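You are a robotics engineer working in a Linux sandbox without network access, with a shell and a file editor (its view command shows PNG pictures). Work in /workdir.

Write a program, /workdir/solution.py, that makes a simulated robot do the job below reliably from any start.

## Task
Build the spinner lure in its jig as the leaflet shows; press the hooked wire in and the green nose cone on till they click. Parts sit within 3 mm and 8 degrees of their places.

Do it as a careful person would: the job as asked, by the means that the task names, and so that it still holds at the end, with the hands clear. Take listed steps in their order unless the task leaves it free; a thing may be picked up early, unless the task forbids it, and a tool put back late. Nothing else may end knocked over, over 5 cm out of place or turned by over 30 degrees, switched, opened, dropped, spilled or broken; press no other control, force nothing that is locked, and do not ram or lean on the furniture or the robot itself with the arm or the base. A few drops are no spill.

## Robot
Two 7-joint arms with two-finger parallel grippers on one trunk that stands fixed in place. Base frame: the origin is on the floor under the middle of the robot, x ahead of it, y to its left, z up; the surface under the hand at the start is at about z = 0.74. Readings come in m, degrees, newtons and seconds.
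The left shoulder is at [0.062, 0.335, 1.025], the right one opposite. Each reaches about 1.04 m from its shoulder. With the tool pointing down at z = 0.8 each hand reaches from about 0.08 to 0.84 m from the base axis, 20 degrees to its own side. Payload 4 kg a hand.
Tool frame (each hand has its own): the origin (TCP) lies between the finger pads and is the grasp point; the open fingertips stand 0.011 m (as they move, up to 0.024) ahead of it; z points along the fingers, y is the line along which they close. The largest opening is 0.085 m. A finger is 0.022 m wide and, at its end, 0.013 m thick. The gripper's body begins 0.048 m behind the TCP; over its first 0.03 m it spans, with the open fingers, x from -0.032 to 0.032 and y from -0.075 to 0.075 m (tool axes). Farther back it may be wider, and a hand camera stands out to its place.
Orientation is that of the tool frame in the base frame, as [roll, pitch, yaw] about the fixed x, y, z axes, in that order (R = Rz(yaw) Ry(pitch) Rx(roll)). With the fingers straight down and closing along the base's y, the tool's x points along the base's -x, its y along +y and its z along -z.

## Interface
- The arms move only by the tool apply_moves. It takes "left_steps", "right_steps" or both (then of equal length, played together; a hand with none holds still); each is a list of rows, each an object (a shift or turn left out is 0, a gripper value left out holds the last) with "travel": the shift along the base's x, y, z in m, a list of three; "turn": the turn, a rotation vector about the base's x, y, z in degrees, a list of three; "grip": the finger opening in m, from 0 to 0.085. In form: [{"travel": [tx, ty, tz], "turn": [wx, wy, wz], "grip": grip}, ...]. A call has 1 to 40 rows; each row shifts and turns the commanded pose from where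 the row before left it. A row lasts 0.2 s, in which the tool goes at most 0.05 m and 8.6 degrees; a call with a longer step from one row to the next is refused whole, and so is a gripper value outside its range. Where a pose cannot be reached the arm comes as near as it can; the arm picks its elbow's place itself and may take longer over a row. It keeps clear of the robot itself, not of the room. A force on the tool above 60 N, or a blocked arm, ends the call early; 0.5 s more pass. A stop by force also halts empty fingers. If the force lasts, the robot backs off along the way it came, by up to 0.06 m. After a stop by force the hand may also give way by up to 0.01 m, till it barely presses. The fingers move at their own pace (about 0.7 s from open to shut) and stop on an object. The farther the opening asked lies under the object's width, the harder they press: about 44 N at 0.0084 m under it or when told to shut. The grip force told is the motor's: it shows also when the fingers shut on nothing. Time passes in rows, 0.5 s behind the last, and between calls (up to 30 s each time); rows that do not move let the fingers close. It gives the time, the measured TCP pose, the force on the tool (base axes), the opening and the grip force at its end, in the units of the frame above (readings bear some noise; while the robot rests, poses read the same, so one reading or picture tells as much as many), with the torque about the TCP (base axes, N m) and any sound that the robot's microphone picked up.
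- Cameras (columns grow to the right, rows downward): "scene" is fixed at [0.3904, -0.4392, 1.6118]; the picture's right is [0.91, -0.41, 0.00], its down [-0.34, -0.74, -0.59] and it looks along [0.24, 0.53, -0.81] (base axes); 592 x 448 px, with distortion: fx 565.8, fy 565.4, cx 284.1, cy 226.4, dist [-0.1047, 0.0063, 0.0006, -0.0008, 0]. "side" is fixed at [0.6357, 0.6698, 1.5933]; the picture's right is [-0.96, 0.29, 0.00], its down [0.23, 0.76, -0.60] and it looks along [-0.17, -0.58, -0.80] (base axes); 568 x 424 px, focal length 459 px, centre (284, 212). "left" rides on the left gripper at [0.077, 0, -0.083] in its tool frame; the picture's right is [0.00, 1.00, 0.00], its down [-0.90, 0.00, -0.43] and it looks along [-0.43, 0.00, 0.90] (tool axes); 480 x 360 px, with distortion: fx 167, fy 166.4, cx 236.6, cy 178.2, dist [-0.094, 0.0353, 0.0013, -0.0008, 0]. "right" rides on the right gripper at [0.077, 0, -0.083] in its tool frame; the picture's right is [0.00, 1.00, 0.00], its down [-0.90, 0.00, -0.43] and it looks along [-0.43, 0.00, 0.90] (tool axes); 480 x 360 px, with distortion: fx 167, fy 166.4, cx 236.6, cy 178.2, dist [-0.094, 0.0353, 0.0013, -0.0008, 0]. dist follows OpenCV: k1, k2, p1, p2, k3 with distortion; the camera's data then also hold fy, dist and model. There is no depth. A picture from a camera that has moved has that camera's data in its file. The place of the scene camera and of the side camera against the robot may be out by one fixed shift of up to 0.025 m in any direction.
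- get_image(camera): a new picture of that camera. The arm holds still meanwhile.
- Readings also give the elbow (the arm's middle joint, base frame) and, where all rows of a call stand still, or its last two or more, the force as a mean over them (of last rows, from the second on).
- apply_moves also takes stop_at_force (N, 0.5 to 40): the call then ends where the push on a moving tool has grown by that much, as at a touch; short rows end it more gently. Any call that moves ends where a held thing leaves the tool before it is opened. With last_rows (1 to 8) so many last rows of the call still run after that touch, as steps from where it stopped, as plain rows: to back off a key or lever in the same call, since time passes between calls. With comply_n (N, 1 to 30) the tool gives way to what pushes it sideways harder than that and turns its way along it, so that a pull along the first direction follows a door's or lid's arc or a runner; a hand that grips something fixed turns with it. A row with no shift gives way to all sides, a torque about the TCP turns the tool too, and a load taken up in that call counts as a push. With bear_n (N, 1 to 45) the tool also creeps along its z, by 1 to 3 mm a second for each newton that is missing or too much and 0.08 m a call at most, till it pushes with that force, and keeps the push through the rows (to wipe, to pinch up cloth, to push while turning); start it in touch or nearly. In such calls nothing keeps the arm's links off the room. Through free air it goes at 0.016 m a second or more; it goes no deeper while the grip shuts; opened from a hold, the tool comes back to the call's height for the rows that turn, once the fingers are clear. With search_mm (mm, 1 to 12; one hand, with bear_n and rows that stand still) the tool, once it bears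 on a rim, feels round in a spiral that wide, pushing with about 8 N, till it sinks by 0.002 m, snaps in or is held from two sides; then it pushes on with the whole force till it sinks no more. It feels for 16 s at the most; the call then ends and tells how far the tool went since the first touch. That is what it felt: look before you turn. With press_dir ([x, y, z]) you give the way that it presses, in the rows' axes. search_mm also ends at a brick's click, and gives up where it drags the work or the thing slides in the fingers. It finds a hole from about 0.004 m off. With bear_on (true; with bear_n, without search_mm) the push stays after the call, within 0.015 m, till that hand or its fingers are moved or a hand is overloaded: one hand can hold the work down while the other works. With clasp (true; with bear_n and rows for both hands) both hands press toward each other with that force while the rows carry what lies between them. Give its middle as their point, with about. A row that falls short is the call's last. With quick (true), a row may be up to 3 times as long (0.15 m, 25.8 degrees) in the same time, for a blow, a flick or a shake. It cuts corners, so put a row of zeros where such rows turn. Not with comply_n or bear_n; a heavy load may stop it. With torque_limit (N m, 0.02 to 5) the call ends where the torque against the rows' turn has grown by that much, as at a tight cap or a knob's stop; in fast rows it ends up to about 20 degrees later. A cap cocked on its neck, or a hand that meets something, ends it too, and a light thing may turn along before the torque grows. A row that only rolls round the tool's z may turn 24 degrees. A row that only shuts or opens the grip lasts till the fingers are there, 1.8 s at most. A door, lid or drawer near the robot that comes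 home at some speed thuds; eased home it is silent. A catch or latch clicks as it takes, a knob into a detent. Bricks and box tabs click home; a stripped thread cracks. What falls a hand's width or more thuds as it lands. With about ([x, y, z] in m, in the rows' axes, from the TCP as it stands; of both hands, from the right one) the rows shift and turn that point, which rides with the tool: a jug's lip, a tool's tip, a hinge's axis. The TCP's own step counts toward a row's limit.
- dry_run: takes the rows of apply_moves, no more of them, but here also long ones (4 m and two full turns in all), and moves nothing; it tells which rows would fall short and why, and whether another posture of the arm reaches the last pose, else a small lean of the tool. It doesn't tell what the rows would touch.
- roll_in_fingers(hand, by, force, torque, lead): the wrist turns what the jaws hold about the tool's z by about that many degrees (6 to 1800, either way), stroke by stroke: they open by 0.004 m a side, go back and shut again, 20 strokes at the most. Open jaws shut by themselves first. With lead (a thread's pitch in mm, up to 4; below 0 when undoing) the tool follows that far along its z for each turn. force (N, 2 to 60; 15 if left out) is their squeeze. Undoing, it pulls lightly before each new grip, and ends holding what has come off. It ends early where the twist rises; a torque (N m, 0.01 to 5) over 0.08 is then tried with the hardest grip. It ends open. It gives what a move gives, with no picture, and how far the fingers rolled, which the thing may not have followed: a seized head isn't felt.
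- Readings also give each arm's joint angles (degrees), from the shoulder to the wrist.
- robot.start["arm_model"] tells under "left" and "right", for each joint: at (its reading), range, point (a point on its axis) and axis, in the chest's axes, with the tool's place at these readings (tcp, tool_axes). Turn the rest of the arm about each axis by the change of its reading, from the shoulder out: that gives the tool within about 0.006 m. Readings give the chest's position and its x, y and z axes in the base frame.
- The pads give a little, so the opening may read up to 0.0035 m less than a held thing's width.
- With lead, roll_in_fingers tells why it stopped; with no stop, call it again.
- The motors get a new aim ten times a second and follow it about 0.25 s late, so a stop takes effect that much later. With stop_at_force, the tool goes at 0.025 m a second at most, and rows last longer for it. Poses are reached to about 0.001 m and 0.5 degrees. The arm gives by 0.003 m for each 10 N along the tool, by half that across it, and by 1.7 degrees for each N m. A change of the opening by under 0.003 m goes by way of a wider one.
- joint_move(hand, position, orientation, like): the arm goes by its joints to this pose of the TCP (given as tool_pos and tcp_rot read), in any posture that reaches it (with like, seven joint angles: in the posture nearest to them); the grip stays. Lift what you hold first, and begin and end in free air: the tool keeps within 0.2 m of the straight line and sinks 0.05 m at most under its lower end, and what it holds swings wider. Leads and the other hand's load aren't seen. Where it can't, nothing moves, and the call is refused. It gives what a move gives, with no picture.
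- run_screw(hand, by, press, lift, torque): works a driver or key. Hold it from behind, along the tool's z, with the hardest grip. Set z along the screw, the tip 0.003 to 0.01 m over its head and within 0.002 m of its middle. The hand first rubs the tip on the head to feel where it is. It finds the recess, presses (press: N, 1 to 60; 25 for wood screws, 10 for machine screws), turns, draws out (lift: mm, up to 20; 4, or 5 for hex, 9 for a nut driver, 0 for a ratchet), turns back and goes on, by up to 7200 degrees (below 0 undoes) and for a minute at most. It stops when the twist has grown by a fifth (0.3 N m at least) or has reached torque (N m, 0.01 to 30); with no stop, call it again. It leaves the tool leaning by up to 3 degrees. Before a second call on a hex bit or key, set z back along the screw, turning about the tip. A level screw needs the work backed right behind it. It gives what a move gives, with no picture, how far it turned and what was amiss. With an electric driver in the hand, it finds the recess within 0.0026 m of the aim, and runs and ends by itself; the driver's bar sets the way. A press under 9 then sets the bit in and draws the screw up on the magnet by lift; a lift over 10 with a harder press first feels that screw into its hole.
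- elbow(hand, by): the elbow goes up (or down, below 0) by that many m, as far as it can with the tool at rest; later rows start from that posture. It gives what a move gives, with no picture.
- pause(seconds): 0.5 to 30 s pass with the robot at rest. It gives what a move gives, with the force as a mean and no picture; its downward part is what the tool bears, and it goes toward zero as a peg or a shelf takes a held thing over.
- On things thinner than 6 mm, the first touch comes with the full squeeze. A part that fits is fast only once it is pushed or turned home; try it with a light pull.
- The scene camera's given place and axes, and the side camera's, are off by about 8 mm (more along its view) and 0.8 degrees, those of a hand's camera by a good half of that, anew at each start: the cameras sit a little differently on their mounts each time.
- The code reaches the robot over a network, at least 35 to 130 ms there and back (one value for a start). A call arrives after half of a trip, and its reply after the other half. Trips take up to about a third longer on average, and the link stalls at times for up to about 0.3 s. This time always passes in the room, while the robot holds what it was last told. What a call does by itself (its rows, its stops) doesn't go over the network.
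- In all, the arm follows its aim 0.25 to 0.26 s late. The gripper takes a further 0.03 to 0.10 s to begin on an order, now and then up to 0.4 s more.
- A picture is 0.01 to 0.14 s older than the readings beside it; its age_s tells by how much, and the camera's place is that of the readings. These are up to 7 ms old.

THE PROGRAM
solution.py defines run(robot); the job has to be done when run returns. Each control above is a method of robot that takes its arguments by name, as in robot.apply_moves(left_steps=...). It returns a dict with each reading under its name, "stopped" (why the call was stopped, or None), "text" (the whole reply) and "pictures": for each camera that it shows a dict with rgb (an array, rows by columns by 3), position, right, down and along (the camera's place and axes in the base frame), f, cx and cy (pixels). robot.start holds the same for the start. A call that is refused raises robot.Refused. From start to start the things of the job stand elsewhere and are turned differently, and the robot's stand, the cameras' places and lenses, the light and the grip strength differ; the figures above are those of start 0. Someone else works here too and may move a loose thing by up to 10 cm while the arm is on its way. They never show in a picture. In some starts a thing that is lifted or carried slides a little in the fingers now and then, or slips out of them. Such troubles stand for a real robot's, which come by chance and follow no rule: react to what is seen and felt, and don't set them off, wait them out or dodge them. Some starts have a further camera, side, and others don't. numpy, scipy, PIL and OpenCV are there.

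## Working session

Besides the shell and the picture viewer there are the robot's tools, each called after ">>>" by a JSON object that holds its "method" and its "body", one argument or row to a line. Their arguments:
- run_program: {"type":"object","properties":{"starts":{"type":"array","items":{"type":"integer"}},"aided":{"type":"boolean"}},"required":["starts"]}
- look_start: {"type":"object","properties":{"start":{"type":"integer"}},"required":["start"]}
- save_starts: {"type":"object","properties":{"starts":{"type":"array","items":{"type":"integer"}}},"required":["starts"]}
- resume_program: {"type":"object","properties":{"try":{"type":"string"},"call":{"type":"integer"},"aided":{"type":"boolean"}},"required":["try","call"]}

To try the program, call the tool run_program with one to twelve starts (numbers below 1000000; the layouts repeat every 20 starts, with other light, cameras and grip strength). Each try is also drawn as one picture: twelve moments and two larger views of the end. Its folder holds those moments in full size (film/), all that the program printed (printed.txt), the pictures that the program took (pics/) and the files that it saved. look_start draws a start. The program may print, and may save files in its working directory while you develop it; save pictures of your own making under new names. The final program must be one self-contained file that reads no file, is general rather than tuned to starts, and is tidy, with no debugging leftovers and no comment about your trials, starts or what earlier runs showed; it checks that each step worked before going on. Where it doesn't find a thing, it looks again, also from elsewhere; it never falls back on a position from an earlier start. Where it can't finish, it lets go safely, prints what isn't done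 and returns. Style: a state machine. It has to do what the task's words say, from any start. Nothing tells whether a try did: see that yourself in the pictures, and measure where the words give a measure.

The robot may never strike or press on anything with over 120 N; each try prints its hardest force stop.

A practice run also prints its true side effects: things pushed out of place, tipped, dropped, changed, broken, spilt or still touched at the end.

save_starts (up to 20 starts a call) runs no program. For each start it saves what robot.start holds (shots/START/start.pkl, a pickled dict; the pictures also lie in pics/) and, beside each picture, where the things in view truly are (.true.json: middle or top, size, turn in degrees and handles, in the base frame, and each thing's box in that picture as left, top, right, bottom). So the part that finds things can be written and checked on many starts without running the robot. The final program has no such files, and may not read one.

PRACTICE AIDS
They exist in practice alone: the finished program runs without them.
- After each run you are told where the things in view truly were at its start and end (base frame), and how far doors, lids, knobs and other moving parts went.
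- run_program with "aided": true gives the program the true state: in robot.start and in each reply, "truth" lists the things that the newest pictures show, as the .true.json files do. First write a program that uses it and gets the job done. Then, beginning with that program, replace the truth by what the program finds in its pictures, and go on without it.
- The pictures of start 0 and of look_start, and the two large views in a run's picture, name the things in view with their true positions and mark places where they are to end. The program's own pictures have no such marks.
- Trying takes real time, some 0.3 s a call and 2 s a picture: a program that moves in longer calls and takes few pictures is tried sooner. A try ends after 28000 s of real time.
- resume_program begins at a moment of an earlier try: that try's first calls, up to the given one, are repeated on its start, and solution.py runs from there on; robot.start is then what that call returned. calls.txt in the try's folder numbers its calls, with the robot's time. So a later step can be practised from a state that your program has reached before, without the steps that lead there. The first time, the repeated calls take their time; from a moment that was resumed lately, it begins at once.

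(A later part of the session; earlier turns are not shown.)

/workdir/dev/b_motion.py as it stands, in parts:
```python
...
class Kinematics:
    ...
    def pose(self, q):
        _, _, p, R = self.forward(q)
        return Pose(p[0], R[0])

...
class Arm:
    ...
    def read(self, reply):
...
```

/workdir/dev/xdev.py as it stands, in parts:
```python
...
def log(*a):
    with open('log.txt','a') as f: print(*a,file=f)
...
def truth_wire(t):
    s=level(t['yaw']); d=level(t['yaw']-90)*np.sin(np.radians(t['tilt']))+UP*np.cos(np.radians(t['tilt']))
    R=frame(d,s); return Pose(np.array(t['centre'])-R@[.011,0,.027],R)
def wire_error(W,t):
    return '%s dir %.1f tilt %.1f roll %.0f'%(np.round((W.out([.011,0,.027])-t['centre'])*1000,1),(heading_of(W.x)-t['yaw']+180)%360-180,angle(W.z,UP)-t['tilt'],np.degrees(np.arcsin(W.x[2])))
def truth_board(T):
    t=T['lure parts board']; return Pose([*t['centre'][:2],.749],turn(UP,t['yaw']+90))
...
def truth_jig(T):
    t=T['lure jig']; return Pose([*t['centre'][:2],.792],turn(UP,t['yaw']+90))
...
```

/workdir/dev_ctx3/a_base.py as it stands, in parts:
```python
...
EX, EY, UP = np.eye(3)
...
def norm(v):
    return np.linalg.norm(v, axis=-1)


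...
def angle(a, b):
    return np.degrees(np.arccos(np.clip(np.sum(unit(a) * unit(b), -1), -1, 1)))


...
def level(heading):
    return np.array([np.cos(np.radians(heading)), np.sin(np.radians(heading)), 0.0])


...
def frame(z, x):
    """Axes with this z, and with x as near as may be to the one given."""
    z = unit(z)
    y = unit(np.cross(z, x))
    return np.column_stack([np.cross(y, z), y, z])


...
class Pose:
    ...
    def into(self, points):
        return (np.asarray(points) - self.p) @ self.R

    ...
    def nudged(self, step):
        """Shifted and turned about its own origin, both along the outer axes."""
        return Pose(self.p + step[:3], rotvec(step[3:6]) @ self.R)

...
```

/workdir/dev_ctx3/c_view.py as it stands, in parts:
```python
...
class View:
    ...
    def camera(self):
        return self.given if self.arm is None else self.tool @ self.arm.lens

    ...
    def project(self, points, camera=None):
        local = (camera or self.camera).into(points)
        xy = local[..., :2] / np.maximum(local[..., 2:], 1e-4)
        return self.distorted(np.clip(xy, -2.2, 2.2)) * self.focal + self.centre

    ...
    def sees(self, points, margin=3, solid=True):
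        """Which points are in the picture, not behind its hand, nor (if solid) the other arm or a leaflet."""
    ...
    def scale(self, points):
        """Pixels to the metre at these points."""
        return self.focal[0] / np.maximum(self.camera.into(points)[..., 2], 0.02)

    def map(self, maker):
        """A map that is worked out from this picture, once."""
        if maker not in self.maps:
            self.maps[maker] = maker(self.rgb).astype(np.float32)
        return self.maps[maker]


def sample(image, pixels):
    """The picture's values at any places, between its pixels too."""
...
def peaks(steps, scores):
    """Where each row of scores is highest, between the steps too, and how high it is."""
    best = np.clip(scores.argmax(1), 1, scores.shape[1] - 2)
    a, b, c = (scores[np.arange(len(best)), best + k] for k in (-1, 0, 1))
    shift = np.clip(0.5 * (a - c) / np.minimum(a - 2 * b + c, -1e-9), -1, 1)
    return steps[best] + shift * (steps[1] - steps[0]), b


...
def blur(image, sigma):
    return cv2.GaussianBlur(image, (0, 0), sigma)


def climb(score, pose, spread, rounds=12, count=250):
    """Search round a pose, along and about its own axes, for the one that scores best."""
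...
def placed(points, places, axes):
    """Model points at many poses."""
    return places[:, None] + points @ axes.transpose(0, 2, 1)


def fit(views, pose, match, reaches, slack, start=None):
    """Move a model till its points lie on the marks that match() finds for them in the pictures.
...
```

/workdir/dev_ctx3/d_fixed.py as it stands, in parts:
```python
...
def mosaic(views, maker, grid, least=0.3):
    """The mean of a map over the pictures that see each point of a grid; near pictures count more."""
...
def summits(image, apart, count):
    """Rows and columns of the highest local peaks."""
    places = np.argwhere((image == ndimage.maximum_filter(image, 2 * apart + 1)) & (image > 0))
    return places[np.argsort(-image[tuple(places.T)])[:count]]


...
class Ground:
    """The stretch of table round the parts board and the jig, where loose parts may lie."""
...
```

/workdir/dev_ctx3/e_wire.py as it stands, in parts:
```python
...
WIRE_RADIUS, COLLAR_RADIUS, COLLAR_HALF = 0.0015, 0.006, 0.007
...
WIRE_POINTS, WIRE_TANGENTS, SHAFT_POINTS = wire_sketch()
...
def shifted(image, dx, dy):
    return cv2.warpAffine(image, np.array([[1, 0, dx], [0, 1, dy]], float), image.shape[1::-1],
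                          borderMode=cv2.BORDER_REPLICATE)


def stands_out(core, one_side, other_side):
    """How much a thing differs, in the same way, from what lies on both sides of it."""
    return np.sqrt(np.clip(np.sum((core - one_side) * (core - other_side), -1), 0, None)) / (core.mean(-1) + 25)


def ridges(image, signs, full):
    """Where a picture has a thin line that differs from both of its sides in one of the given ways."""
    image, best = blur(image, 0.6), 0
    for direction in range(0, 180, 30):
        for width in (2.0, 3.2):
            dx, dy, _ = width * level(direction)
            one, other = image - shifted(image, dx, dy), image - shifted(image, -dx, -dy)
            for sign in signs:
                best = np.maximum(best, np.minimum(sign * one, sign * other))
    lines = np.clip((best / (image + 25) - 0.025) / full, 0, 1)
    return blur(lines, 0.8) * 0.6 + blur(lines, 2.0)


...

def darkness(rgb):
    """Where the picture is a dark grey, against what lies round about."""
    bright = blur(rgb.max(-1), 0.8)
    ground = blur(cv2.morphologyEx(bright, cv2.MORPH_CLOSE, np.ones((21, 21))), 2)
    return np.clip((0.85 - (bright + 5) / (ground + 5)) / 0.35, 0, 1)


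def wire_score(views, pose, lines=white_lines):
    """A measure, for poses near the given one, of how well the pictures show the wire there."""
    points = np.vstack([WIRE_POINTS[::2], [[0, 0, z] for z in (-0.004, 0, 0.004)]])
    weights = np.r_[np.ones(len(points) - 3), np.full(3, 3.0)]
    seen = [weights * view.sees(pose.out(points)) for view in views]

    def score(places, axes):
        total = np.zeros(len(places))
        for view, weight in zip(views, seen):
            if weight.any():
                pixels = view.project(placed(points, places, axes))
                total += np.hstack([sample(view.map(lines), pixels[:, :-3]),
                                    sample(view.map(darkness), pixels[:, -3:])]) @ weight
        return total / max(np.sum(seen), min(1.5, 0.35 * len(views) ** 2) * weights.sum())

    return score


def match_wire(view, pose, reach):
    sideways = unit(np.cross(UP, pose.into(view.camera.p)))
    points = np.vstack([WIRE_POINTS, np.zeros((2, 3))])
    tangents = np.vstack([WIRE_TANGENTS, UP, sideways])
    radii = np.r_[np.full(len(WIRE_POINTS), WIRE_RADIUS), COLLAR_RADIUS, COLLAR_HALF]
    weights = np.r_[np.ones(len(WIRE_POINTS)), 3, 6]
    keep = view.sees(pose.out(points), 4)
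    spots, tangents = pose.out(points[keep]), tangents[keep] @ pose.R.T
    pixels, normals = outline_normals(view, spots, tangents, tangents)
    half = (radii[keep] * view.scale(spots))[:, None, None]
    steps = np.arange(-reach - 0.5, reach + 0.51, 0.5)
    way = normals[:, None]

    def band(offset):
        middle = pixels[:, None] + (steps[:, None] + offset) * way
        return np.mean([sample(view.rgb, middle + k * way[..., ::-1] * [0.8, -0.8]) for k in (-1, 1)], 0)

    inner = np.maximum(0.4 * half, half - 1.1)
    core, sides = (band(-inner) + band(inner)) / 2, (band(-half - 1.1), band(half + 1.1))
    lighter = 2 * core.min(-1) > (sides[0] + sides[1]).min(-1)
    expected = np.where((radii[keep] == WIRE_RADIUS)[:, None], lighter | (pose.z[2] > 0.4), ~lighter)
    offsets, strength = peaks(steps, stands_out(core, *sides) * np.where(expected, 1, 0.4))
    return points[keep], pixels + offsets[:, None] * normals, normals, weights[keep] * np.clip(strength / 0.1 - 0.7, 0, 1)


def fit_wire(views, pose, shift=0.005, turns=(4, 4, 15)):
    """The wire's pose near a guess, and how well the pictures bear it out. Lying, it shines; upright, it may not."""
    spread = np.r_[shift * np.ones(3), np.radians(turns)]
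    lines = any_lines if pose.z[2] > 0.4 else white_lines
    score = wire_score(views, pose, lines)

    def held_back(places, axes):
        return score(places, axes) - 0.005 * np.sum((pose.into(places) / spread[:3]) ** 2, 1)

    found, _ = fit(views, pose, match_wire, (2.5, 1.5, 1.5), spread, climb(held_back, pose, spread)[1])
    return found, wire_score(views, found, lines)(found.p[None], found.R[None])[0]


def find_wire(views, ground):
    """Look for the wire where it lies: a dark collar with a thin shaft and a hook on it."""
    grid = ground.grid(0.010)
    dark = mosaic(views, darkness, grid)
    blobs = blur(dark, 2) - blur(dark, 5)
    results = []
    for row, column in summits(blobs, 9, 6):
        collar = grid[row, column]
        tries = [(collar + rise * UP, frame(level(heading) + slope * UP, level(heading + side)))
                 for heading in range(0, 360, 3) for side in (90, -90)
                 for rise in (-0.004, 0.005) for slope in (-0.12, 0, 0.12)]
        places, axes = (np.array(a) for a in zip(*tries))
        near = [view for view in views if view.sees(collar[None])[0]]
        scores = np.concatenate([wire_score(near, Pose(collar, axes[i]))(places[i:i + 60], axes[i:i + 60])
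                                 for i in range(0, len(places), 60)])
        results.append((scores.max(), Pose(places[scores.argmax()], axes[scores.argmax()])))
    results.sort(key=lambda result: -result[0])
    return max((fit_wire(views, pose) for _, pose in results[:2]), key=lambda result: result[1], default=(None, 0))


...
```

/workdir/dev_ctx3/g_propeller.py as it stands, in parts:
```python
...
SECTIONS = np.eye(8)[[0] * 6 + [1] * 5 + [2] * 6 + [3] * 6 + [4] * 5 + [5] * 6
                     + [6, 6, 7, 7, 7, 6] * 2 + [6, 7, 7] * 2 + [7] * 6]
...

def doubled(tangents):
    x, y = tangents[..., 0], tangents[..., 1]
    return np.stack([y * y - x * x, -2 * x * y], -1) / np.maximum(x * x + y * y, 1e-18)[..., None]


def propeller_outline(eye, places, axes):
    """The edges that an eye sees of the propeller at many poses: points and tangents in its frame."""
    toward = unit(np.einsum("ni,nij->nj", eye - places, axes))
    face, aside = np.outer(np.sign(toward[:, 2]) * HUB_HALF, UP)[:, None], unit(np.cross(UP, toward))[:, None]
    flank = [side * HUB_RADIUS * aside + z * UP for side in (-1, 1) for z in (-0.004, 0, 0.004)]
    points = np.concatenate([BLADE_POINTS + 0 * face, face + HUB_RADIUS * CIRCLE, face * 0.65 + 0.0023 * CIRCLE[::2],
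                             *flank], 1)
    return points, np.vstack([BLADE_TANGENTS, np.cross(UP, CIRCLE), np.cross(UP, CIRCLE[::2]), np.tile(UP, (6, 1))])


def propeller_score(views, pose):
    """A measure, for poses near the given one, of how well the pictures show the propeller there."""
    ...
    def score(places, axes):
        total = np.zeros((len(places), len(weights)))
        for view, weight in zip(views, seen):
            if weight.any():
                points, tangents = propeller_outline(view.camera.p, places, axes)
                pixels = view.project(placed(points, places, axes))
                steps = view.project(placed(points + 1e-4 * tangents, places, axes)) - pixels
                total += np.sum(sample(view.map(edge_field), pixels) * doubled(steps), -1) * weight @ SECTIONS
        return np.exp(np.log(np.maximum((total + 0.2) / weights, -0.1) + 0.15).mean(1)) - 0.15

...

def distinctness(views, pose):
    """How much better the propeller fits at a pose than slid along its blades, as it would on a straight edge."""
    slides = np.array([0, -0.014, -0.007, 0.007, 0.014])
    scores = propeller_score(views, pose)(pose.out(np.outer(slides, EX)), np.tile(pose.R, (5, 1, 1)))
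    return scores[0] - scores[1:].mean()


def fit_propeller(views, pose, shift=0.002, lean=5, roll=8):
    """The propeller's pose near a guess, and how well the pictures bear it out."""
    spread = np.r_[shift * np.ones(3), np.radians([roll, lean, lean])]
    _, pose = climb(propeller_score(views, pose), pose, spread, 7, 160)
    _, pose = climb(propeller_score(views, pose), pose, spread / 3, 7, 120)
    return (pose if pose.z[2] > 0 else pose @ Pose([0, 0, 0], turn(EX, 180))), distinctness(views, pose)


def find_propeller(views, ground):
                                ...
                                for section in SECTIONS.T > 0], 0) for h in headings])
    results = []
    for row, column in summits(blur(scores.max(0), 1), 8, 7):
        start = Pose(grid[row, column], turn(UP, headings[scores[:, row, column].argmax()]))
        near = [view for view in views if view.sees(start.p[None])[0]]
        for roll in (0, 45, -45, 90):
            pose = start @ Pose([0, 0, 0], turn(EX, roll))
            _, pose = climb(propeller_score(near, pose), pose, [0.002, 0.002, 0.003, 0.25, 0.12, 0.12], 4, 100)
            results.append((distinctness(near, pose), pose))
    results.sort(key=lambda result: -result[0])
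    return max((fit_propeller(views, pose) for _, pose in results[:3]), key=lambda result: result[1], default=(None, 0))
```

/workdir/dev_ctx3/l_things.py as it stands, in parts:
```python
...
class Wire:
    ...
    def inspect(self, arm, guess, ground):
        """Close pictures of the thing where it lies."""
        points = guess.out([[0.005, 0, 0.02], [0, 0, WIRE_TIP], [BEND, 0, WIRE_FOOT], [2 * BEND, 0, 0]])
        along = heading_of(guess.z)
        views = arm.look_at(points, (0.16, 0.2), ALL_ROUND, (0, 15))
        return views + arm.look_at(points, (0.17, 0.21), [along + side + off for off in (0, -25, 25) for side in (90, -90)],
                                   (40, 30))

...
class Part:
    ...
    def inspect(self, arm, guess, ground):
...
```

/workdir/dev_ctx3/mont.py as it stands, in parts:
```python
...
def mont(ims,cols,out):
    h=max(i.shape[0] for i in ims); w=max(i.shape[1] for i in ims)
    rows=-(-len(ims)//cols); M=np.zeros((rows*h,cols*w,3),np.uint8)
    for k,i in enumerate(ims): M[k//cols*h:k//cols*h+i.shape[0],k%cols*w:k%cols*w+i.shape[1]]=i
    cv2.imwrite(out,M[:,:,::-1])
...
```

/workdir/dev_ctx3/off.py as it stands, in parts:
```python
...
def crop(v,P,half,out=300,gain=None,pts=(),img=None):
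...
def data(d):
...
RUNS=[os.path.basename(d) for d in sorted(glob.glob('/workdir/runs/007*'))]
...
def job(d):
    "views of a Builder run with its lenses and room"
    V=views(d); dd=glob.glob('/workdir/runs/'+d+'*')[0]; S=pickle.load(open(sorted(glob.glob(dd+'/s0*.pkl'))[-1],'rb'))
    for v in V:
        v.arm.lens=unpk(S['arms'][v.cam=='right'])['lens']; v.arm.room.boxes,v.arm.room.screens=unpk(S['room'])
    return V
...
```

```bash
cd /workdir/dev; cat > t_w.txt <<'EOF'
exec(open('off.py').read())
def surveys():
    out=[]
    for d in RUNS:
        V=data(d); W=[v for v in V if v.tag=='survey']; out.append((d,W))
    for d in sorted(glob.glob('/workdir/runs/01[2-9]_*'))+sorted(glob.glob('/workdir/runs/0[2-9][0-9]_*')):
        d=os.path.basename(d)
        if not glob.glob('/workdir/runs/%s/s0*.pkl'%d): continue
        V=job(d); W=[v for v in V if v.tag.startswith('calib') and v.cam=='left']
        if W and 'hooked wire' in W[-1].truth: out.append((d,W))
    return out
EOF
python3 - <<'EOF'
exec(open('t_w.txt').read())
V=job('012_start24'); W=[v for v in V if v.tag.startswith('calib') and v.cam=='left']
T=W[-1].truth; P=truth_wire(T['hooked wire'])
ims=[crop(v,P.out([.01,0,.027]),.11,330) for v in W]
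ims+=[crop(v,P.out([.01,0,.027]),.11,330,gain=1,img=v.map(any_lines)*160) for v in W]
ims+=[crop(v,P.out([.01,0,.027]),.11,330,gain=1,img=v.map(white_lines)*160) for v in W]
import inspect; print(inspect.getsource(M))
mont(ims,5,'/workdir/v/a.png')
EOF
```

```text
import sys,pickle,cv2,numpy as np
def mont(ims,cols,out):
    h=max(i.shape[0] for i in ims); w=max(i.shape[1] for i in ims)
    rows=-(-len(ims)//cols); M=np.zeros((rows*h,cols*w,3),np.uint8)
    for k,i in enumerate(ims): M[k//cols*h:k//cols*h+i.shape[0],k%cols*w:k%cols*w+i.shape[1]]=i
    cv2.imwrite(out,M[:,:,::-1])
def project(p,P):
    P=np.atleast_2d(P)-p['position']; z=P@p['along']; x=P@p['right']/z; y=P@p['down']/z
    k1,k2,p1,p2,k3=p.get('dist',np.zeros(5)); r=x*x+y*y; g=1+r*(k1+r*(k2+r*k3))
    return np.stack([p['f']*(x*g+2*p1*x*y+p2*(r+2*x*x))+p['cx'],p.get('fy',p['f'])*(y*g+p1*(r+2*y*y)+2*p2*x*y)+p['cy']],-1)
def crop(p,uv,half,out=400,gain=1):
    s=out/(2*half); M=np.array([[s,0,out/2-s*uv[0]],[0,s,out/2-s*uv[1]]])
    return np.clip(cv2.warpAffine(p['rgb'],M,(out,out),flags=cv2.INTER_CUBIC)*float(gain),0,255).astype(np.uint8)
def load(d,i): return pickle.load(open(f'{d}/p{i:03d}.pkl','rb'))
```

View /workdir/v/a.png

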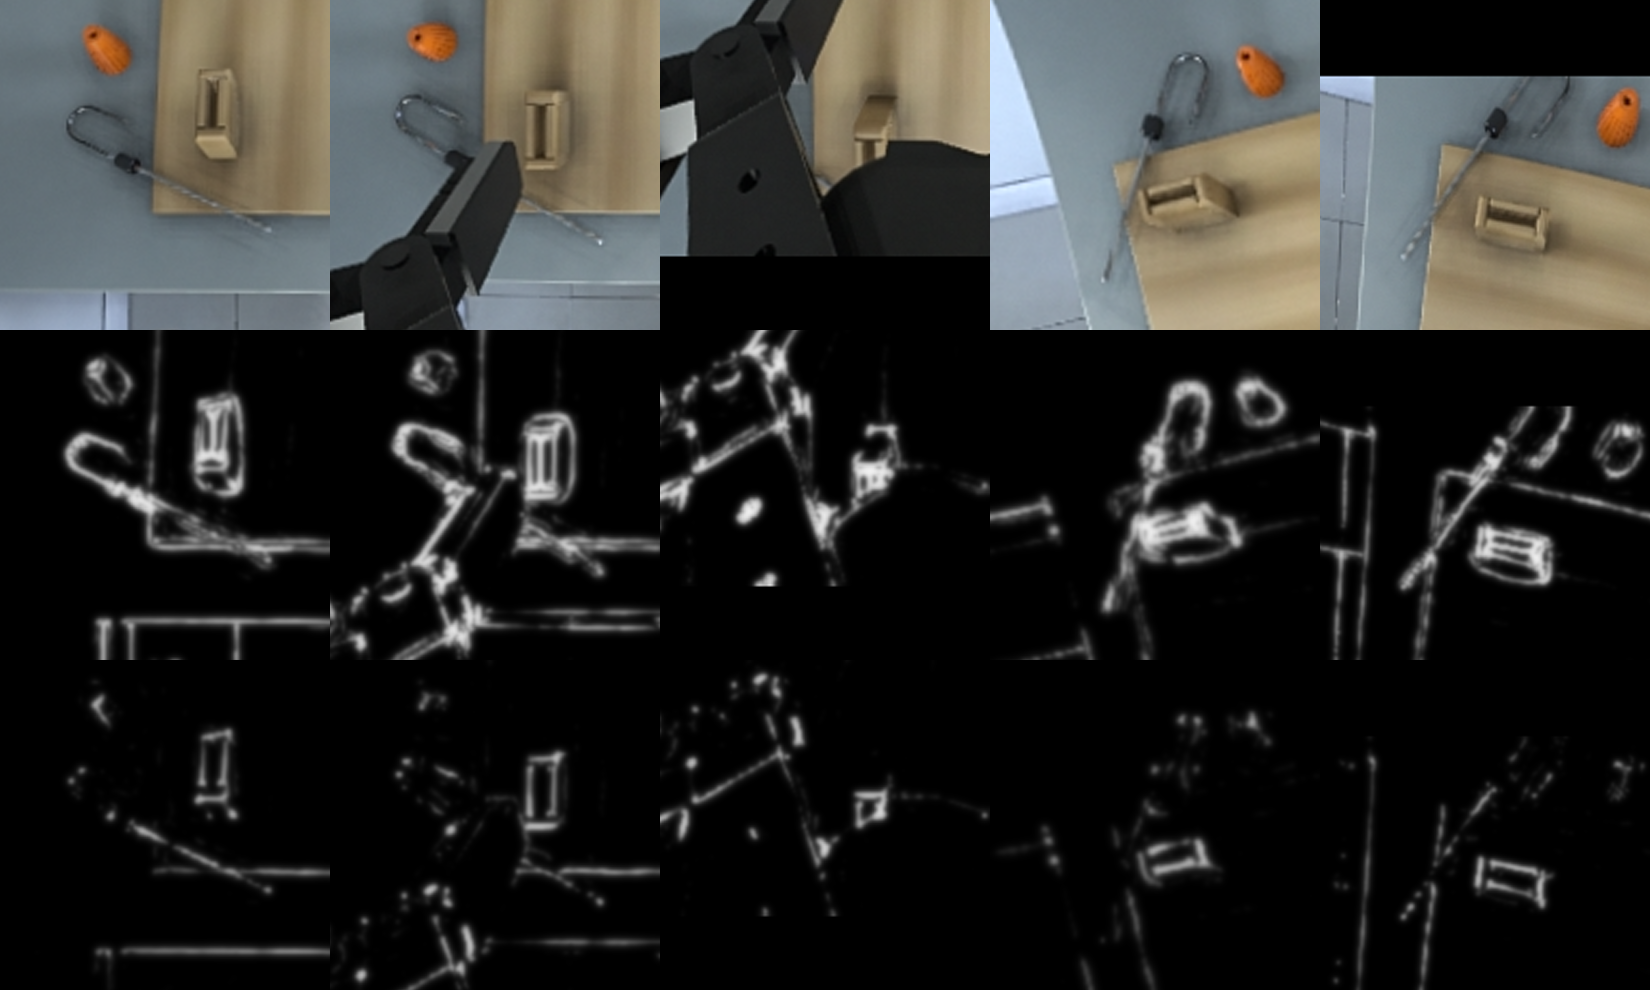

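```bash
cd /workdir/dev; python3 - <<'EOF'
s=open('e_wire.py').read()
old=s[s.index("def ridges(image"):s.index("def darkness")]
new='''def line_field(rgb):
    """For each pixel, how plainly a thin line runs there, as a vector at twice the angle of its normal."""
    smooth, field = blur(rgb, 0.6), 0
    for direction in range(0, 180, 30):
        dx, dy, _ = level(direction)
        lines = np.maximum(*(stands_out(smooth, shifted(smooth, width * dx, width * dy),
                                        shifted(smooth, -width * dx, -width * dy)) for width in (2.0, 3.4)))
        field = field + lines[..., None] * level(2 * direction)[:2].astype(np.float32)
    field = blur(field, 0.6)
    field *= (norm(field) / (norm(field) ** 2 + 0.1 ** 2))[..., None]
    return 0.5 * field + 0.8 * blur(field, 1.8)


def doubled(tangents):
    x, y = tangents[..., 0], tangents[..., 1]
    return np.stack([y * y - x * x, -2 * x * y], -1) / np.maximum(x * x + y * y, 1e-18)[..., None]


def along_field(view, maker, points, tangents, places, axes):
    """How well a map of directions agrees with each point of a model's lines, at many poses."""
    pixels = view.project(placed(points, places, axes))
    steps = view.project(placed(points + 1e-4 * tangents, places, axes)) - pixels
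    return np.sum(sample(view.map(maker), pixels) * doubled(steps), -1)


def overall(sections):
    """A mean of some sections' scores that is high only where all of them are."""
    return np.exp(np.log(np.maximum(sections, -0.1) + 0.15).mean(1)) - 0.15


'''
s=s.replace(old,new)
old=s[s.index("def wire_score("):s.index("def match_wire")]
new='''def wire_score(views, pose, hook=True):
    """A measure, for poses near the given one, of how well the pictures show the wire there, or its shaft alone."""
    count = len(WIRE_POINTS) if hook else SHAFT_POINTS
    points, tangents = WIRE_POINTS[:count:2], WIRE_TANGENTS[:count:2]
    collar = np.outer([-0.004, 0, 0.004], UP)
    kinds = np.r_[np.digitize(points[:, 2], [0, 0.06]) + 3 * (points[:, 0] > 0.001) + (points[:, 0] > 0.025), 5, 5, 5]
    sections = kinds[:, None] == np.unique(kinds)
    seen = [view.sees(pose.out(np.vstack([points, collar]))) * min(view.scale(pose.p) / 800, 1.5) for view in views]
    weights = np.sum(seen, 0) @ sections + 2

    def score(places, axes):
        total = np.zeros((len(places), len(weights)))
        for view, weight in zip(views, seen):
            if weight.any():
                total += np.hstack([along_field(view, line_field, points, tangents, places, axes),
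                                    sample(view.map(darkness), view.project(placed(collar, places, axes)))]) * weight @ sections
        return overall((total + 0.3) / weights)

    return score


'''
s=s.replace(old,new)
old=s[s.index("    lighter = 2 * core"):s.index("    return points[keep], pixels + offsets")]
new='''    darker = 2 * core.max(-1) < (sides[0] + sides[1]).max(-1)
    offsets, strength = peaks(steps, stands_out(core, *sides) * np.where(darker | (radii[keep] == WIRE_RADIUS)[:, None], 1, 0.4))
'''
s=s.replace(old,new)
old=s[s.index("def fit_wire("):s.index("def find_wire")]
new='''def fit_wire(views, pose, shift=0.005, turns=(4, 4, 15), hook=True):
    """The wire's pose near a guess, and how well the pictures bear it out."""
    spread = np.r_[shift * np.ones(3), np.radians(turns)]
    score = wire_score(views, pose, hook)

    def held_back(places, axes):
        return score(places, axes) - 0.008 * np.sum((pose.into(places) / spread[:3]) ** 2, 1)

    def match(view, pose, reach):
        points, marks, normals, weights = match_wire(view, pose, reach)
        return points, marks, normals, weights * (hook | (points[:, 0] < 0.001))

    found, _ = fit(views, pose, match, (2.5, 1.5, 1.5), spread, climb(held_back, pose, spread)[1])
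    return found, wire_score(views, found, hook)(found.p[None], found.R[None])[0]


'''
s=s.replace(old,new)
open('e_wire.py','w').write(s)
s=open('g_propeller.py').read()
old=s[s.index("def doubled("):s.index("def propeller_outline")]
s=s.replace(old,'')
old=s[s.index("                points, tangents = propeller_outline(view.camera.p, places, axes)"):s.index("    return score\n")]
new='''                outline = propeller_outline(view.camera.p, places, axes)
                total += along_field(view, edge_field, *outline, places, axes) * weight @ SECTIONS
        return overall((total + 0.2) / weights)

'''
s=s.replace(old,new)
open('g_propeller.py','w').write(s)
EOF
python3 - <<'EOF'
exec(open('t_w.txt').read())
for d,W in surveys():
    T=W[-1].truth; P=truth_wire(T['hooked wire']); G=Ground(truth_board(T),truth_jig(T),.74)
    t0=time.time(); [v.map(line_field) for v in W]; t1=time.time()
    tp,ts=fit_wire(W,P)
    # all candidates
    grid=G.grid(.010); dark=mosaic(W,darkness,grid); blobs=blur(dark,2)-blur(dark,5); res=[]
    for k,(row,column) in enumerate(summits(blobs,9,10)):
        collar=grid[row,column]
        tries=[(collar+rise*UP,frame(level(h)+slope*UP,level(h+side))) for h in range(0,360,3) for side in(90,-90) for rise in(-.004,.005) for slope in(-.12,0,.12)]
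        places,axes=(np.array(a) for a in zip(*tries)); near=[v for v in W if v.sees(collar[None])[0]]
        sc=np.concatenate([wire_score(near,Pose(collar,axes[i]))(places[i:i+60],axes[i:i+60]) for i in range(0,len(places),60)])
        p,s=fit_wire(W,Pose(places[sc.argmax()],axes[sc.argmax()]))
        ok=norm(p.p-tp.p)<.004 and angle(p.z,tp.z)<4
        res.append((s,sc.max(),ok,k))
    print(d,'true %.2f'%ts,wire_error(tp,T['hooked wire']),'| hit',['%.2f/%.2f#%d'%(s,c,k) for s,c,ok,k in res if ok],'false %.2f/%.2f'%(max(s for s,c,ok,k in res if not ok),max(c for s,c,ok,k in res if not ok)),'t %.1f %.1f'%(t1-t0,time.time()-t1))
EOF
```

```text
007_start20 true 0.72 [-0.7  0.1 -0.3] dir -0.1 tilt -0.4 roll 1 | hit ['0.72/0.67#0'] false 0.57/0.38 t 0.8 4.9
007_start22 true 0.75 [ 0.3 -0.1 -3.2] dir 0.1 tilt 0.7 roll -18 | hit ['0.78/0.76#0'] false 0.60/0.41 t 0.8 5.1
007_start23 true 0.74 [ 1.1 -1.7 -2.1] dir 0.2 tilt -0.6 roll -7 | hit ['0.74/0.73#0'] false 0.31/0.32 t 0.8 4.7
007_start25 true 0.75 [ 1.2 -0.7 -0.5] dir -1.2 tilt -0.2 roll -15 | hit ['0.75/0.72#0'] false 0.62/0.42 t 0.8 5.1
007_start27 true 0.74 [-0.5  0.9  1. ] dir 0.1 tilt -0.3 roll -15 | hit ['0.75/0.72#0'] false 0.34/0.35 t 0.8 4.7
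007_start28 true 0.73 [ 0.9 -0.6  1.9] dir 1.3 tilt -0.1 roll 0 | hit ['0.74/0.65#1'] false 0.49/0.34 t 0.8 4.7
007_start29 true 0.56 [-1.1 -0.3 -1.2] dir 1.7 tilt 1.6 roll -19 | hit ['0.56/0.49#0'] false 0.67/0.45 t 0.8 4.8
007_start31 true 0.68 [-0.   0.2 -4.2] dir -1.8 tilt 1.3 roll 0 | hit ['0.68/0.65#0'] false 0.72/0.38 t 0.8 5.1
007_start34 true 0.72 [-1.2 -1.3 -2.2] dir 0.3 tilt 0.7 roll -3 | hit ['0.72/0.60#0'] false 0.65/0.33 t 0.8 4.8
007_start36 true 0.68 [ 0.6 -1.6 -2.4] dir -1.8 tilt 3.1 roll -0 | hit ['0.67/0.61#0'] false 0.91/0.48 t 0.8 4.8
007_start38 true 0.69 [-0.4  0.6  0.1] dir 0.8 tilt -1.5 roll -13 | hit ['0.69/0.67#0'] false 0.33/0.35 t 0.8 5.1
007_start39 true 0.71 [ 0.9 -0.3  1.4] dir -1.7 tilt -1.1 roll -39 | hit ['0.71/0.61#0'] false 0.64/0.37 t 0.8 5.2
012_start20 true 0.73 [-0.1  0.1  0.9] dir -0.1 tilt -0.3 roll 2 | hit ['0.73/0.72#0'] false 0.61/0.28 t 0.8 5.2
012_start21 true 0.61 [-0.8  0.3  1.2] dir -0.2 tilt -0.2 roll -11 | hit ['0.61/0.56#1'] false 0.83/0.47 t 0.6 4.8
012_start22 true 0.69 [ 0.2 -0.3  0.3] dir 0.1 tilt -1.0 roll -13 | hit ['0.69/0.69#0'] false 0.84/0.46 t 0.8 5.0
012_start23 true 0.72 [ 0.5 -1.   1.5] dir 0.8 tilt -2.2 roll -6 | hit ['0.72/0.73#0'] false 0.39/0.29 t 0.8 5.2
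012_start24 true 0.52 [-0.8 -1.8  1.4] dir 1.7 tilt -0.9 roll -0 | hit ['0.52/0.57#0'] false 0.30/0.30 t 0.8 4.8
012_start26 true 0.58 [-0.8 -1.  -3.9] dir -1.0 tilt 2.6 roll -9 | hit ['0.58/0.56#0'] false 0.59/0.30 t 0.8 4.9
```

```bash
cd /workdir/dev; cat > t_w2.txt <<'EOF'
exec(open('t_w.txt').read())
ims=[]
for d,W in surveys():
    if not any(k in d for k in('7_start20','7_start22','start29','start31','start36','start34','2_start21','2_start22')): continue
    T=W[-1].truth; P=truth_wire(T['hooked wire']); G=Ground(truth_board(T),truth_jig(T),.74)
    grid=G.grid(.010); dark=mosaic(W,darkness,grid); blobs=blur(dark,2)-blur(dark,5); res=[]
    for k,(row,column) in enumerate(summits(blobs,9,10)):
        collar=grid[row,column]
        tries=[(collar+rise*UP,frame(level(h)+slope*UP,level(h+side))) for h in range(0,360,3) for side in(90,-90) for rise in(-.004,.005) for slope in(-.12,0,.12)]
        places,axes=(np.array(a) for a in zip(*tries)); near=[v for v in W if v.sees(collar[None])[0]]
        sc=np.concatenate([wire_score(near,Pose(collar,axes[i]))(places[i:i+60],axes[i:i+60]) for i in range(0,len(places),60)])
        p,s=fit_wire(W,Pose(places[sc.argmax()],axes[sc.argmax()]))
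        if norm(p.p-P.p)>.01: res.append((s,p))
    s,p=max(res,key=lambda r:r[0]); n=[int(v.sees(p.out(WIRE_POINTS)).sum()) for v in W]
    print(d,'%.2f'%s,p.p,p.z,n); ims.append(crop(W[np.argmax(n)],p.out([.01,0,.027]),.11,330,pts=[p.out(WIRE_POINTS)]))
mont(ims,4,'/workdir/v/a.png')
EOF
python3 t_w2.txt
```

```text
007_start20 0.57 [0.5454 0.0833 0.7482] [-1.      0.0001  0.009 ] [0, 55, 55, 55, 55]
007_start22 0.60 [0.2689 0.1191 0.7614] [-0.0508  0.9915 -0.1201] [55, 55, 20, 29, 55]
007_start29 0.67 [0.3013 0.0857 0.7368] [-0.0513 -0.9935 -0.1011] [53, 55, 24, 55, 55]
007_start31 0.72 [0.5304 0.1282 0.7497] [-0.0029  0.9999  0.0096] [43, 55, 24, 55, 55]
007_start34 0.65 [ 0.3916 -0.0665  0.7493] [ 1.      0.0002 -0.0005] [0, 55, 55, 55, 55]
007_start36 0.91 [0.18   0.1473 0.7457] [-0.0966  0.989  -0.1119] [31, 55, 42, 0, 32]
012_start21 0.83 [0.1771 0.1628 0.7424] [-0.0097  0.9998 -0.0165] [55, 55, 49, 30]
012_start22 0.84 [ 0.6096 -0.0574  0.7536] [-0.0781 -0.9888  0.1274] [15, 55, 55, 2, 0]
```

View /workdir/v/a.png

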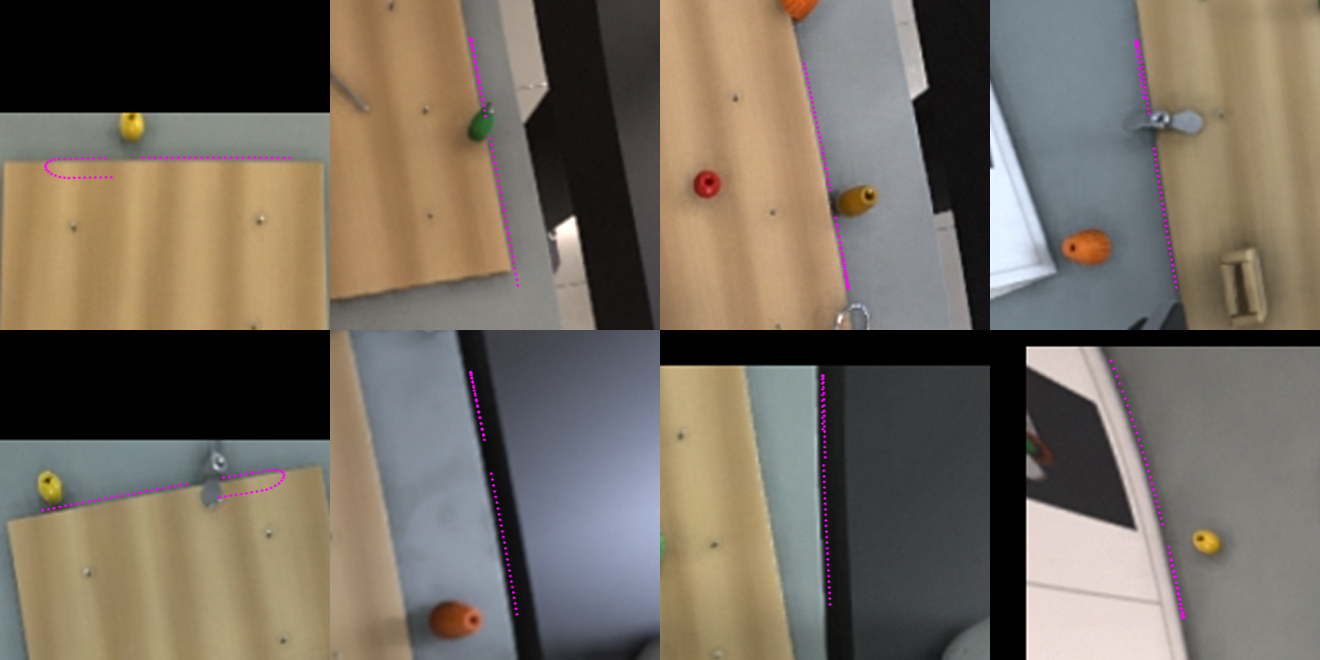

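```bash
cd /workdir/dev; python3 - <<'EOF'
s=open('e_wire.py').read()
s=s.replace('''def darkness(rgb):''','''def distinctness(score, pose, slide):
    """How much better a thing fits at a pose than slid along its length, where a straight edge would fit as well."""
    scores = score(pose.out(np.outer([0, -1, -0.5, 0.5, 1], slide)), np.tile(pose.R, (5, 1, 1)))
    return scores[0] - scores[1:].mean()


def darkness(rgb):''')
s=s.replace("return found, wire_score(views, found, hook)(found.p[None], found.R[None])[0]","return found, distinctness(wire_score(views, found, hook), found, 0.04 * UP)")
s=s.replace("for row, column in summits(blobs, 9, 6):","for row, column in summits(blobs, 9, 8):")
s=s.replace("""        results.append((scores.max(), Pose(places[scores.argmax()], axes[scores.argmax()])))
    results.sort(key=lambda result: -result[0])
    return max((fit_wire(views, pose) for _, pose in results[:2])""","""        pose = Pose(places[scores.argmax()], axes[scores.argmax()])
        results.append((distinctness(wire_score(near, pose), pose, 0.04 * UP), pose))
    results.sort(key=lambda result: -result[0])
    return max((fit_wire(views, pose, 0.004, (3, 3, 12)) for _, pose in results[:3])""")
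open('e_wire.py','w').write(s)
s=open('g_propeller.py').read()
old=s[s.index("def distinctness("):s.index("def fit_propeller")]
s=s.replace(old,'''def propeller_likeness(views, pose):
    return distinctness(propeller_score(views, pose), pose, 0.014 * EX)


''').replace("distinctness(views, pose)","propeller_likeness(views, pose)").replace("distinctness(near, pose)","propeller_likeness(near, pose)")
open('g_propeller.py','w').write(s)
EOF
cat > t_w3.txt <<'EOF'
exec(open('t_w.txt').read())
for d,W in surveys():
    T=W[-1].truth; P=truth_wire(T['hooked wire']); G=Ground(truth_board(T),truth_jig(T),.74)
    res=[]; f0=fit_wire
    def fit_wire(*a,**k):
        r=f0(*a,**k); res.append(r); return r
    t0=time.time(); p,s=find_wire(W,G); fit_wire=f0
    print(d,'%.2f'%s,wire_error(p,T['hooked wire']),'false %.2f'%max([s for p,s in res if norm(p.p-P.p)>.01]),'t %.1f'%(time.time()-t0))
EOF
python3 t_w3.txt
```

```text
007_start20 0.52 [-0.4  0.   0.1] dir -0.2 tilt -0.1 roll 1 false 0.17 t 3.5
007_start22 0.50 [ 0.4 -0.1 -3.4] dir -0.1 tilt -1.5 roll -5 false 0.21 t 3.8
007_start23 0.50 [ 0.9 -1.7 -1.3] dir 0.5 tilt -1.4 roll -5 false 0.17 t 3.7
007_start25 0.46 [ 1.2 -0.7 -0.4] dir -1.3 tilt -0.3 roll -15 false 0.10 t 3.7
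007_start27 0.54 [-0.7  1.  -0.4] dir 0.4 tilt 0.5 roll -14 false 0.17 t 3.5
007_start28 0.43 [ 0.5 -0.  -0.3] dir 0.8 tilt 1.7 roll 1 false 0.19 t 3.5
007_start29 0.35 [-1.2  0.3 -0.7] dir -1.9 tilt -1.9 roll -15 false 0.16 t 3.6
007_start31 0.40 [ 0.   0.4 -4. ] dir -1.7 tilt 1.1 roll 0 false 0.15 t 3.7
007_start34 0.50 [-0.4 -1.1 -2. ] dir 0.1 tilt 1.1 roll -4 false 0.17 t 3.6
007_start36 0.48 [ 1.4 -1.5 -3.7] dir -2.3 tilt 3.4 roll -7 false 0.31 t 3.7
007_start38 0.45 [-0.6  0.5  0.5] dir 0.7 tilt -1.4 roll -12 false 0.07 t 3.6
007_start39 0.43 [-0.  -0.8 -0.6] dir 2.2 tilt 2.2 roll -38 false 0.18 t 3.6
012_start20 0.52 [-0.1  0.   0.9] dir -0.1 tilt -0.3 roll 2 false 0.18 t 3.7
012_start21 0.37 [-1.2  0.5  1.6] dir -0.3 tilt -0.6 roll -11 false 0.13 t 3.5
012_start22 0.43 [ 0.3 -0.6  0. ] dir -0.1 tilt -1.6 roll -12 false 0.18 t 3.5
012_start23 0.47 [ 0.4 -1.1  1.9] dir 1.0 tilt -2.7 roll -5 false 0.16 t 3.7
012_start24 0.30 [-0.6 -1.8  1.3] dir 1.8 tilt -1.1 roll 1 false 0.16 t 3.6
012_start26 0.32 [-0.4 -0.9 -3.7] dir -1.1 tilt 2.8 roll -9 false 0.10 t 3.8
```

```bash
cd /workdir/dev; python3 - <<'EOF'
exec(open('off.py').read())
rng=np.random.default_rng(0)
for d in sorted(glob.glob('/workdir/runs/01[12]_*')):
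    d=os.path.basename(d); V=job(d)
    for tag in ('locate:hooked wire','pick:hooked wire','insert:hooked wire'):
        W=[v for v in V if v.tag==tag]
        if not W: continue
        if tag.startswith('locate'):
            W=W[-2:]; T=W[-1].truth['hooked wire']; P=truth_wire(T); P=fit_wire(W,P)[0]
            for k in range(2):
                p,s=fit_wire(W,P.nudged(np.r_[rng.normal(0,.002,3),rng.normal(0,.03,3)]),.003,(2,2,8)); print(d,tag[:6],'%.2f'%s,wire_error(p,T))
        elif tag.startswith('pick'):
            T=W[0].truth['hooked wire']; p,s=fit_wire(W[:1],P,.003,(2,2,4)); print(d,tag[:6],'%.2f'%s,wire_error(p,T))
        else:
            W=W[:3]; T=W[-1].truth['hooked wire']; R=frame(UP,level(T['yaw'])); P=Pose(np.array(T['centre'])-R@[.011,0,.027],R)
            for k in range(2):
                p,s=fit_wire(W,P.nudged(np.r_[rng.normal(0,.002,3),rng.normal(0,.03,2),rng.normal(0,.15)]),.004,(3,3,15)); print(d,tag[:6],[v.cam[0] for v in W],'%.2f'%s,wire_error(p,T))
EOF
```

```text
011_start20 locate 0.53 [ 0.8 -0.2  0.3] dir -0.9 tilt -0.4 roll -2
011_start20 locate 0.59 [ 0.8 -0.5 -1.7] dir -1.9 tilt -0.6 roll -11
011_start20 pick:h 0.53 [0.6 0.  0.3] dir -1.8 tilt 0.3 roll -9
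011_start20 insert ['l', 'r'] 0.18 [-5.7 -2.9 -5.9] dir -22.4 tilt 1.9 roll 2
011_start20 insert ['l', 'r'] 0.16 [-3.8 -0.9 -2.6] dir -14.4 tilt 2.9 roll -3
011_start22 locate 0.55 [-0.3 -0.5  0.8] dir 0.1 tilt -0.5 roll -9
011_start22 locate 0.54 [-0.4 -0.5  0.8] dir 0.1 tilt -0.8 roll -9
011_start22 pick:h 0.36 [ 0.5 -1.3  1. ] dir -0.2 tilt -1.6 roll -9
011_start22 insert ['l', 'r', 'l'] 0.03 [-0.6 -1.4 -0. ] dir -37.8 tilt 0.9 roll -2
011_start22 insert ['l', 'r', 'l'] 0.18 [ 3.5 -4.7 -3.6] dir -12.6 tilt 2.7 roll 3
012_start20 locate 0.54 [-0.2 -0.3 -6.1] dir -1.3 tilt 3.7 roll -14
012_start20 locate 0.54 [-0.   0.1 -1.1] dir -1.2 tilt 0.2 roll -6
012_start20 pick:h 0.49 [ 0.  -0.1 -1.9] dir -1.1 tilt 4.1 roll -11
012_start20 insert ['l', 'l', 'r'] 0.27 [-0.  -0.4 -0.9] dir 0.6 tilt -0.2 roll -0
012_start20 insert ['l', 'l', 'r'] 0.27 [-0.  -0.4 -0.9] dir 0.6 tilt -0.3 roll -0
012_start21 locate 0.56 [ 1.7  0.6 -0.2] dir 0.0 tilt 0.2 roll -11
012_start21 locate 0.55 [ 2.3  0.6 -3.8] dir -0.0 tilt 1.4 roll -8
012_start21 pick:h 0.47 [-0.5  0.2 -3. ] dir 0.2 tilt 1.1 roll -6
012_start21 insert ['l', 'r'] 0.31 [ 0.8  0.1 -1. ] dir 0.1 tilt 1.6 roll -1
012_start21 insert ['l', 'r'] 0.31 [ 0.9  0.1 -0.9] dir 0.3 tilt 1.4 roll -1
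012_start22 locate 0.57 [-0.2 -0.2  1.7] dir 0.2 tilt -0.4 roll -9
012_start22 locate 0.57 [-0.2 -0.2  1.7] dir 0.2 tilt 0.0 roll -10
012_start22 pick:h 0.36 [ 0.1 -0.9  1.8] dir 0.1 tilt -1.0 roll -9
012_start22 insert ['l'] 0.35 [-1.2  1.7  0.9] dir 0.7 tilt 0.7 roll 1
012_start22 insert ['l'] 0.35 [ 1.  -0.7 -0.7] dir -0.3 tilt -0.3 roll -0
012_start23 locate 0.65 [0.2 0.2 0.2] dir -0.1 tilt 0.0 roll -9
012_start23 locate 0.65 [0.2 0.3 0.2] dir -0.1 tilt -0.0 roll -9
012_start23 pick:h 0.40 [-0.3 -0.3  0.7] dir 0.0 tilt -0.6 roll -7
012_start23 insert ['l', 'l', 'r'] 0.30 [ 0.3  0.6 -0.2] dir 0.7 tilt 0.6 roll 1
012_start23 insert ['l', 'l', 'r'] 0.30 [ 0.3  0.6 -0.3] dir 0.7 tilt 0.6 roll 1
012_start24 locate 0.46 [ 1.  -0.1  0.4] dir 1.0 tilt -1.6 roll 1
012_start24 locate 0.46 [ 0.9 -0.1  0.4] dir 0.9 tilt -1.6 roll 0
012_start24 pick:h 0.16 [ 2.5 -1.  -1.1] dir -0.4 tilt -0.3 roll -1
012_start24 insert ['l'] 0.49 [-0.5 -0.8 -1. ] dir -1.4 tilt 1.2 roll 0
012_start24 insert ['l'] 0.49 [-2.2  0.4  0.4] dir -0.0 tilt 1.6 roll 0
012_start26 locate -0.01 [-2.7 -1.4 -1. ] dir 4.9 tilt 0.9 roll -11
012_start26 locate -0.00 [-3.7 -3.8 -3.9] dir 3.8 tilt -2.1 roll -7
012_start26 pick:h -0.01 [ 144.  -349.6 -748.1] dir -37.1 tilt 7.6 roll -10
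012_start26 insert ['l', 'l'] 0.26 [ 0.5 -1.4  2.7] dir -1.2 tilt 0.5 roll 1
012_start26 insert ['l', 'l'] 0.26 [-2.5  2.1  2.2] dir -0.2 tilt 2.7 roll 3
```

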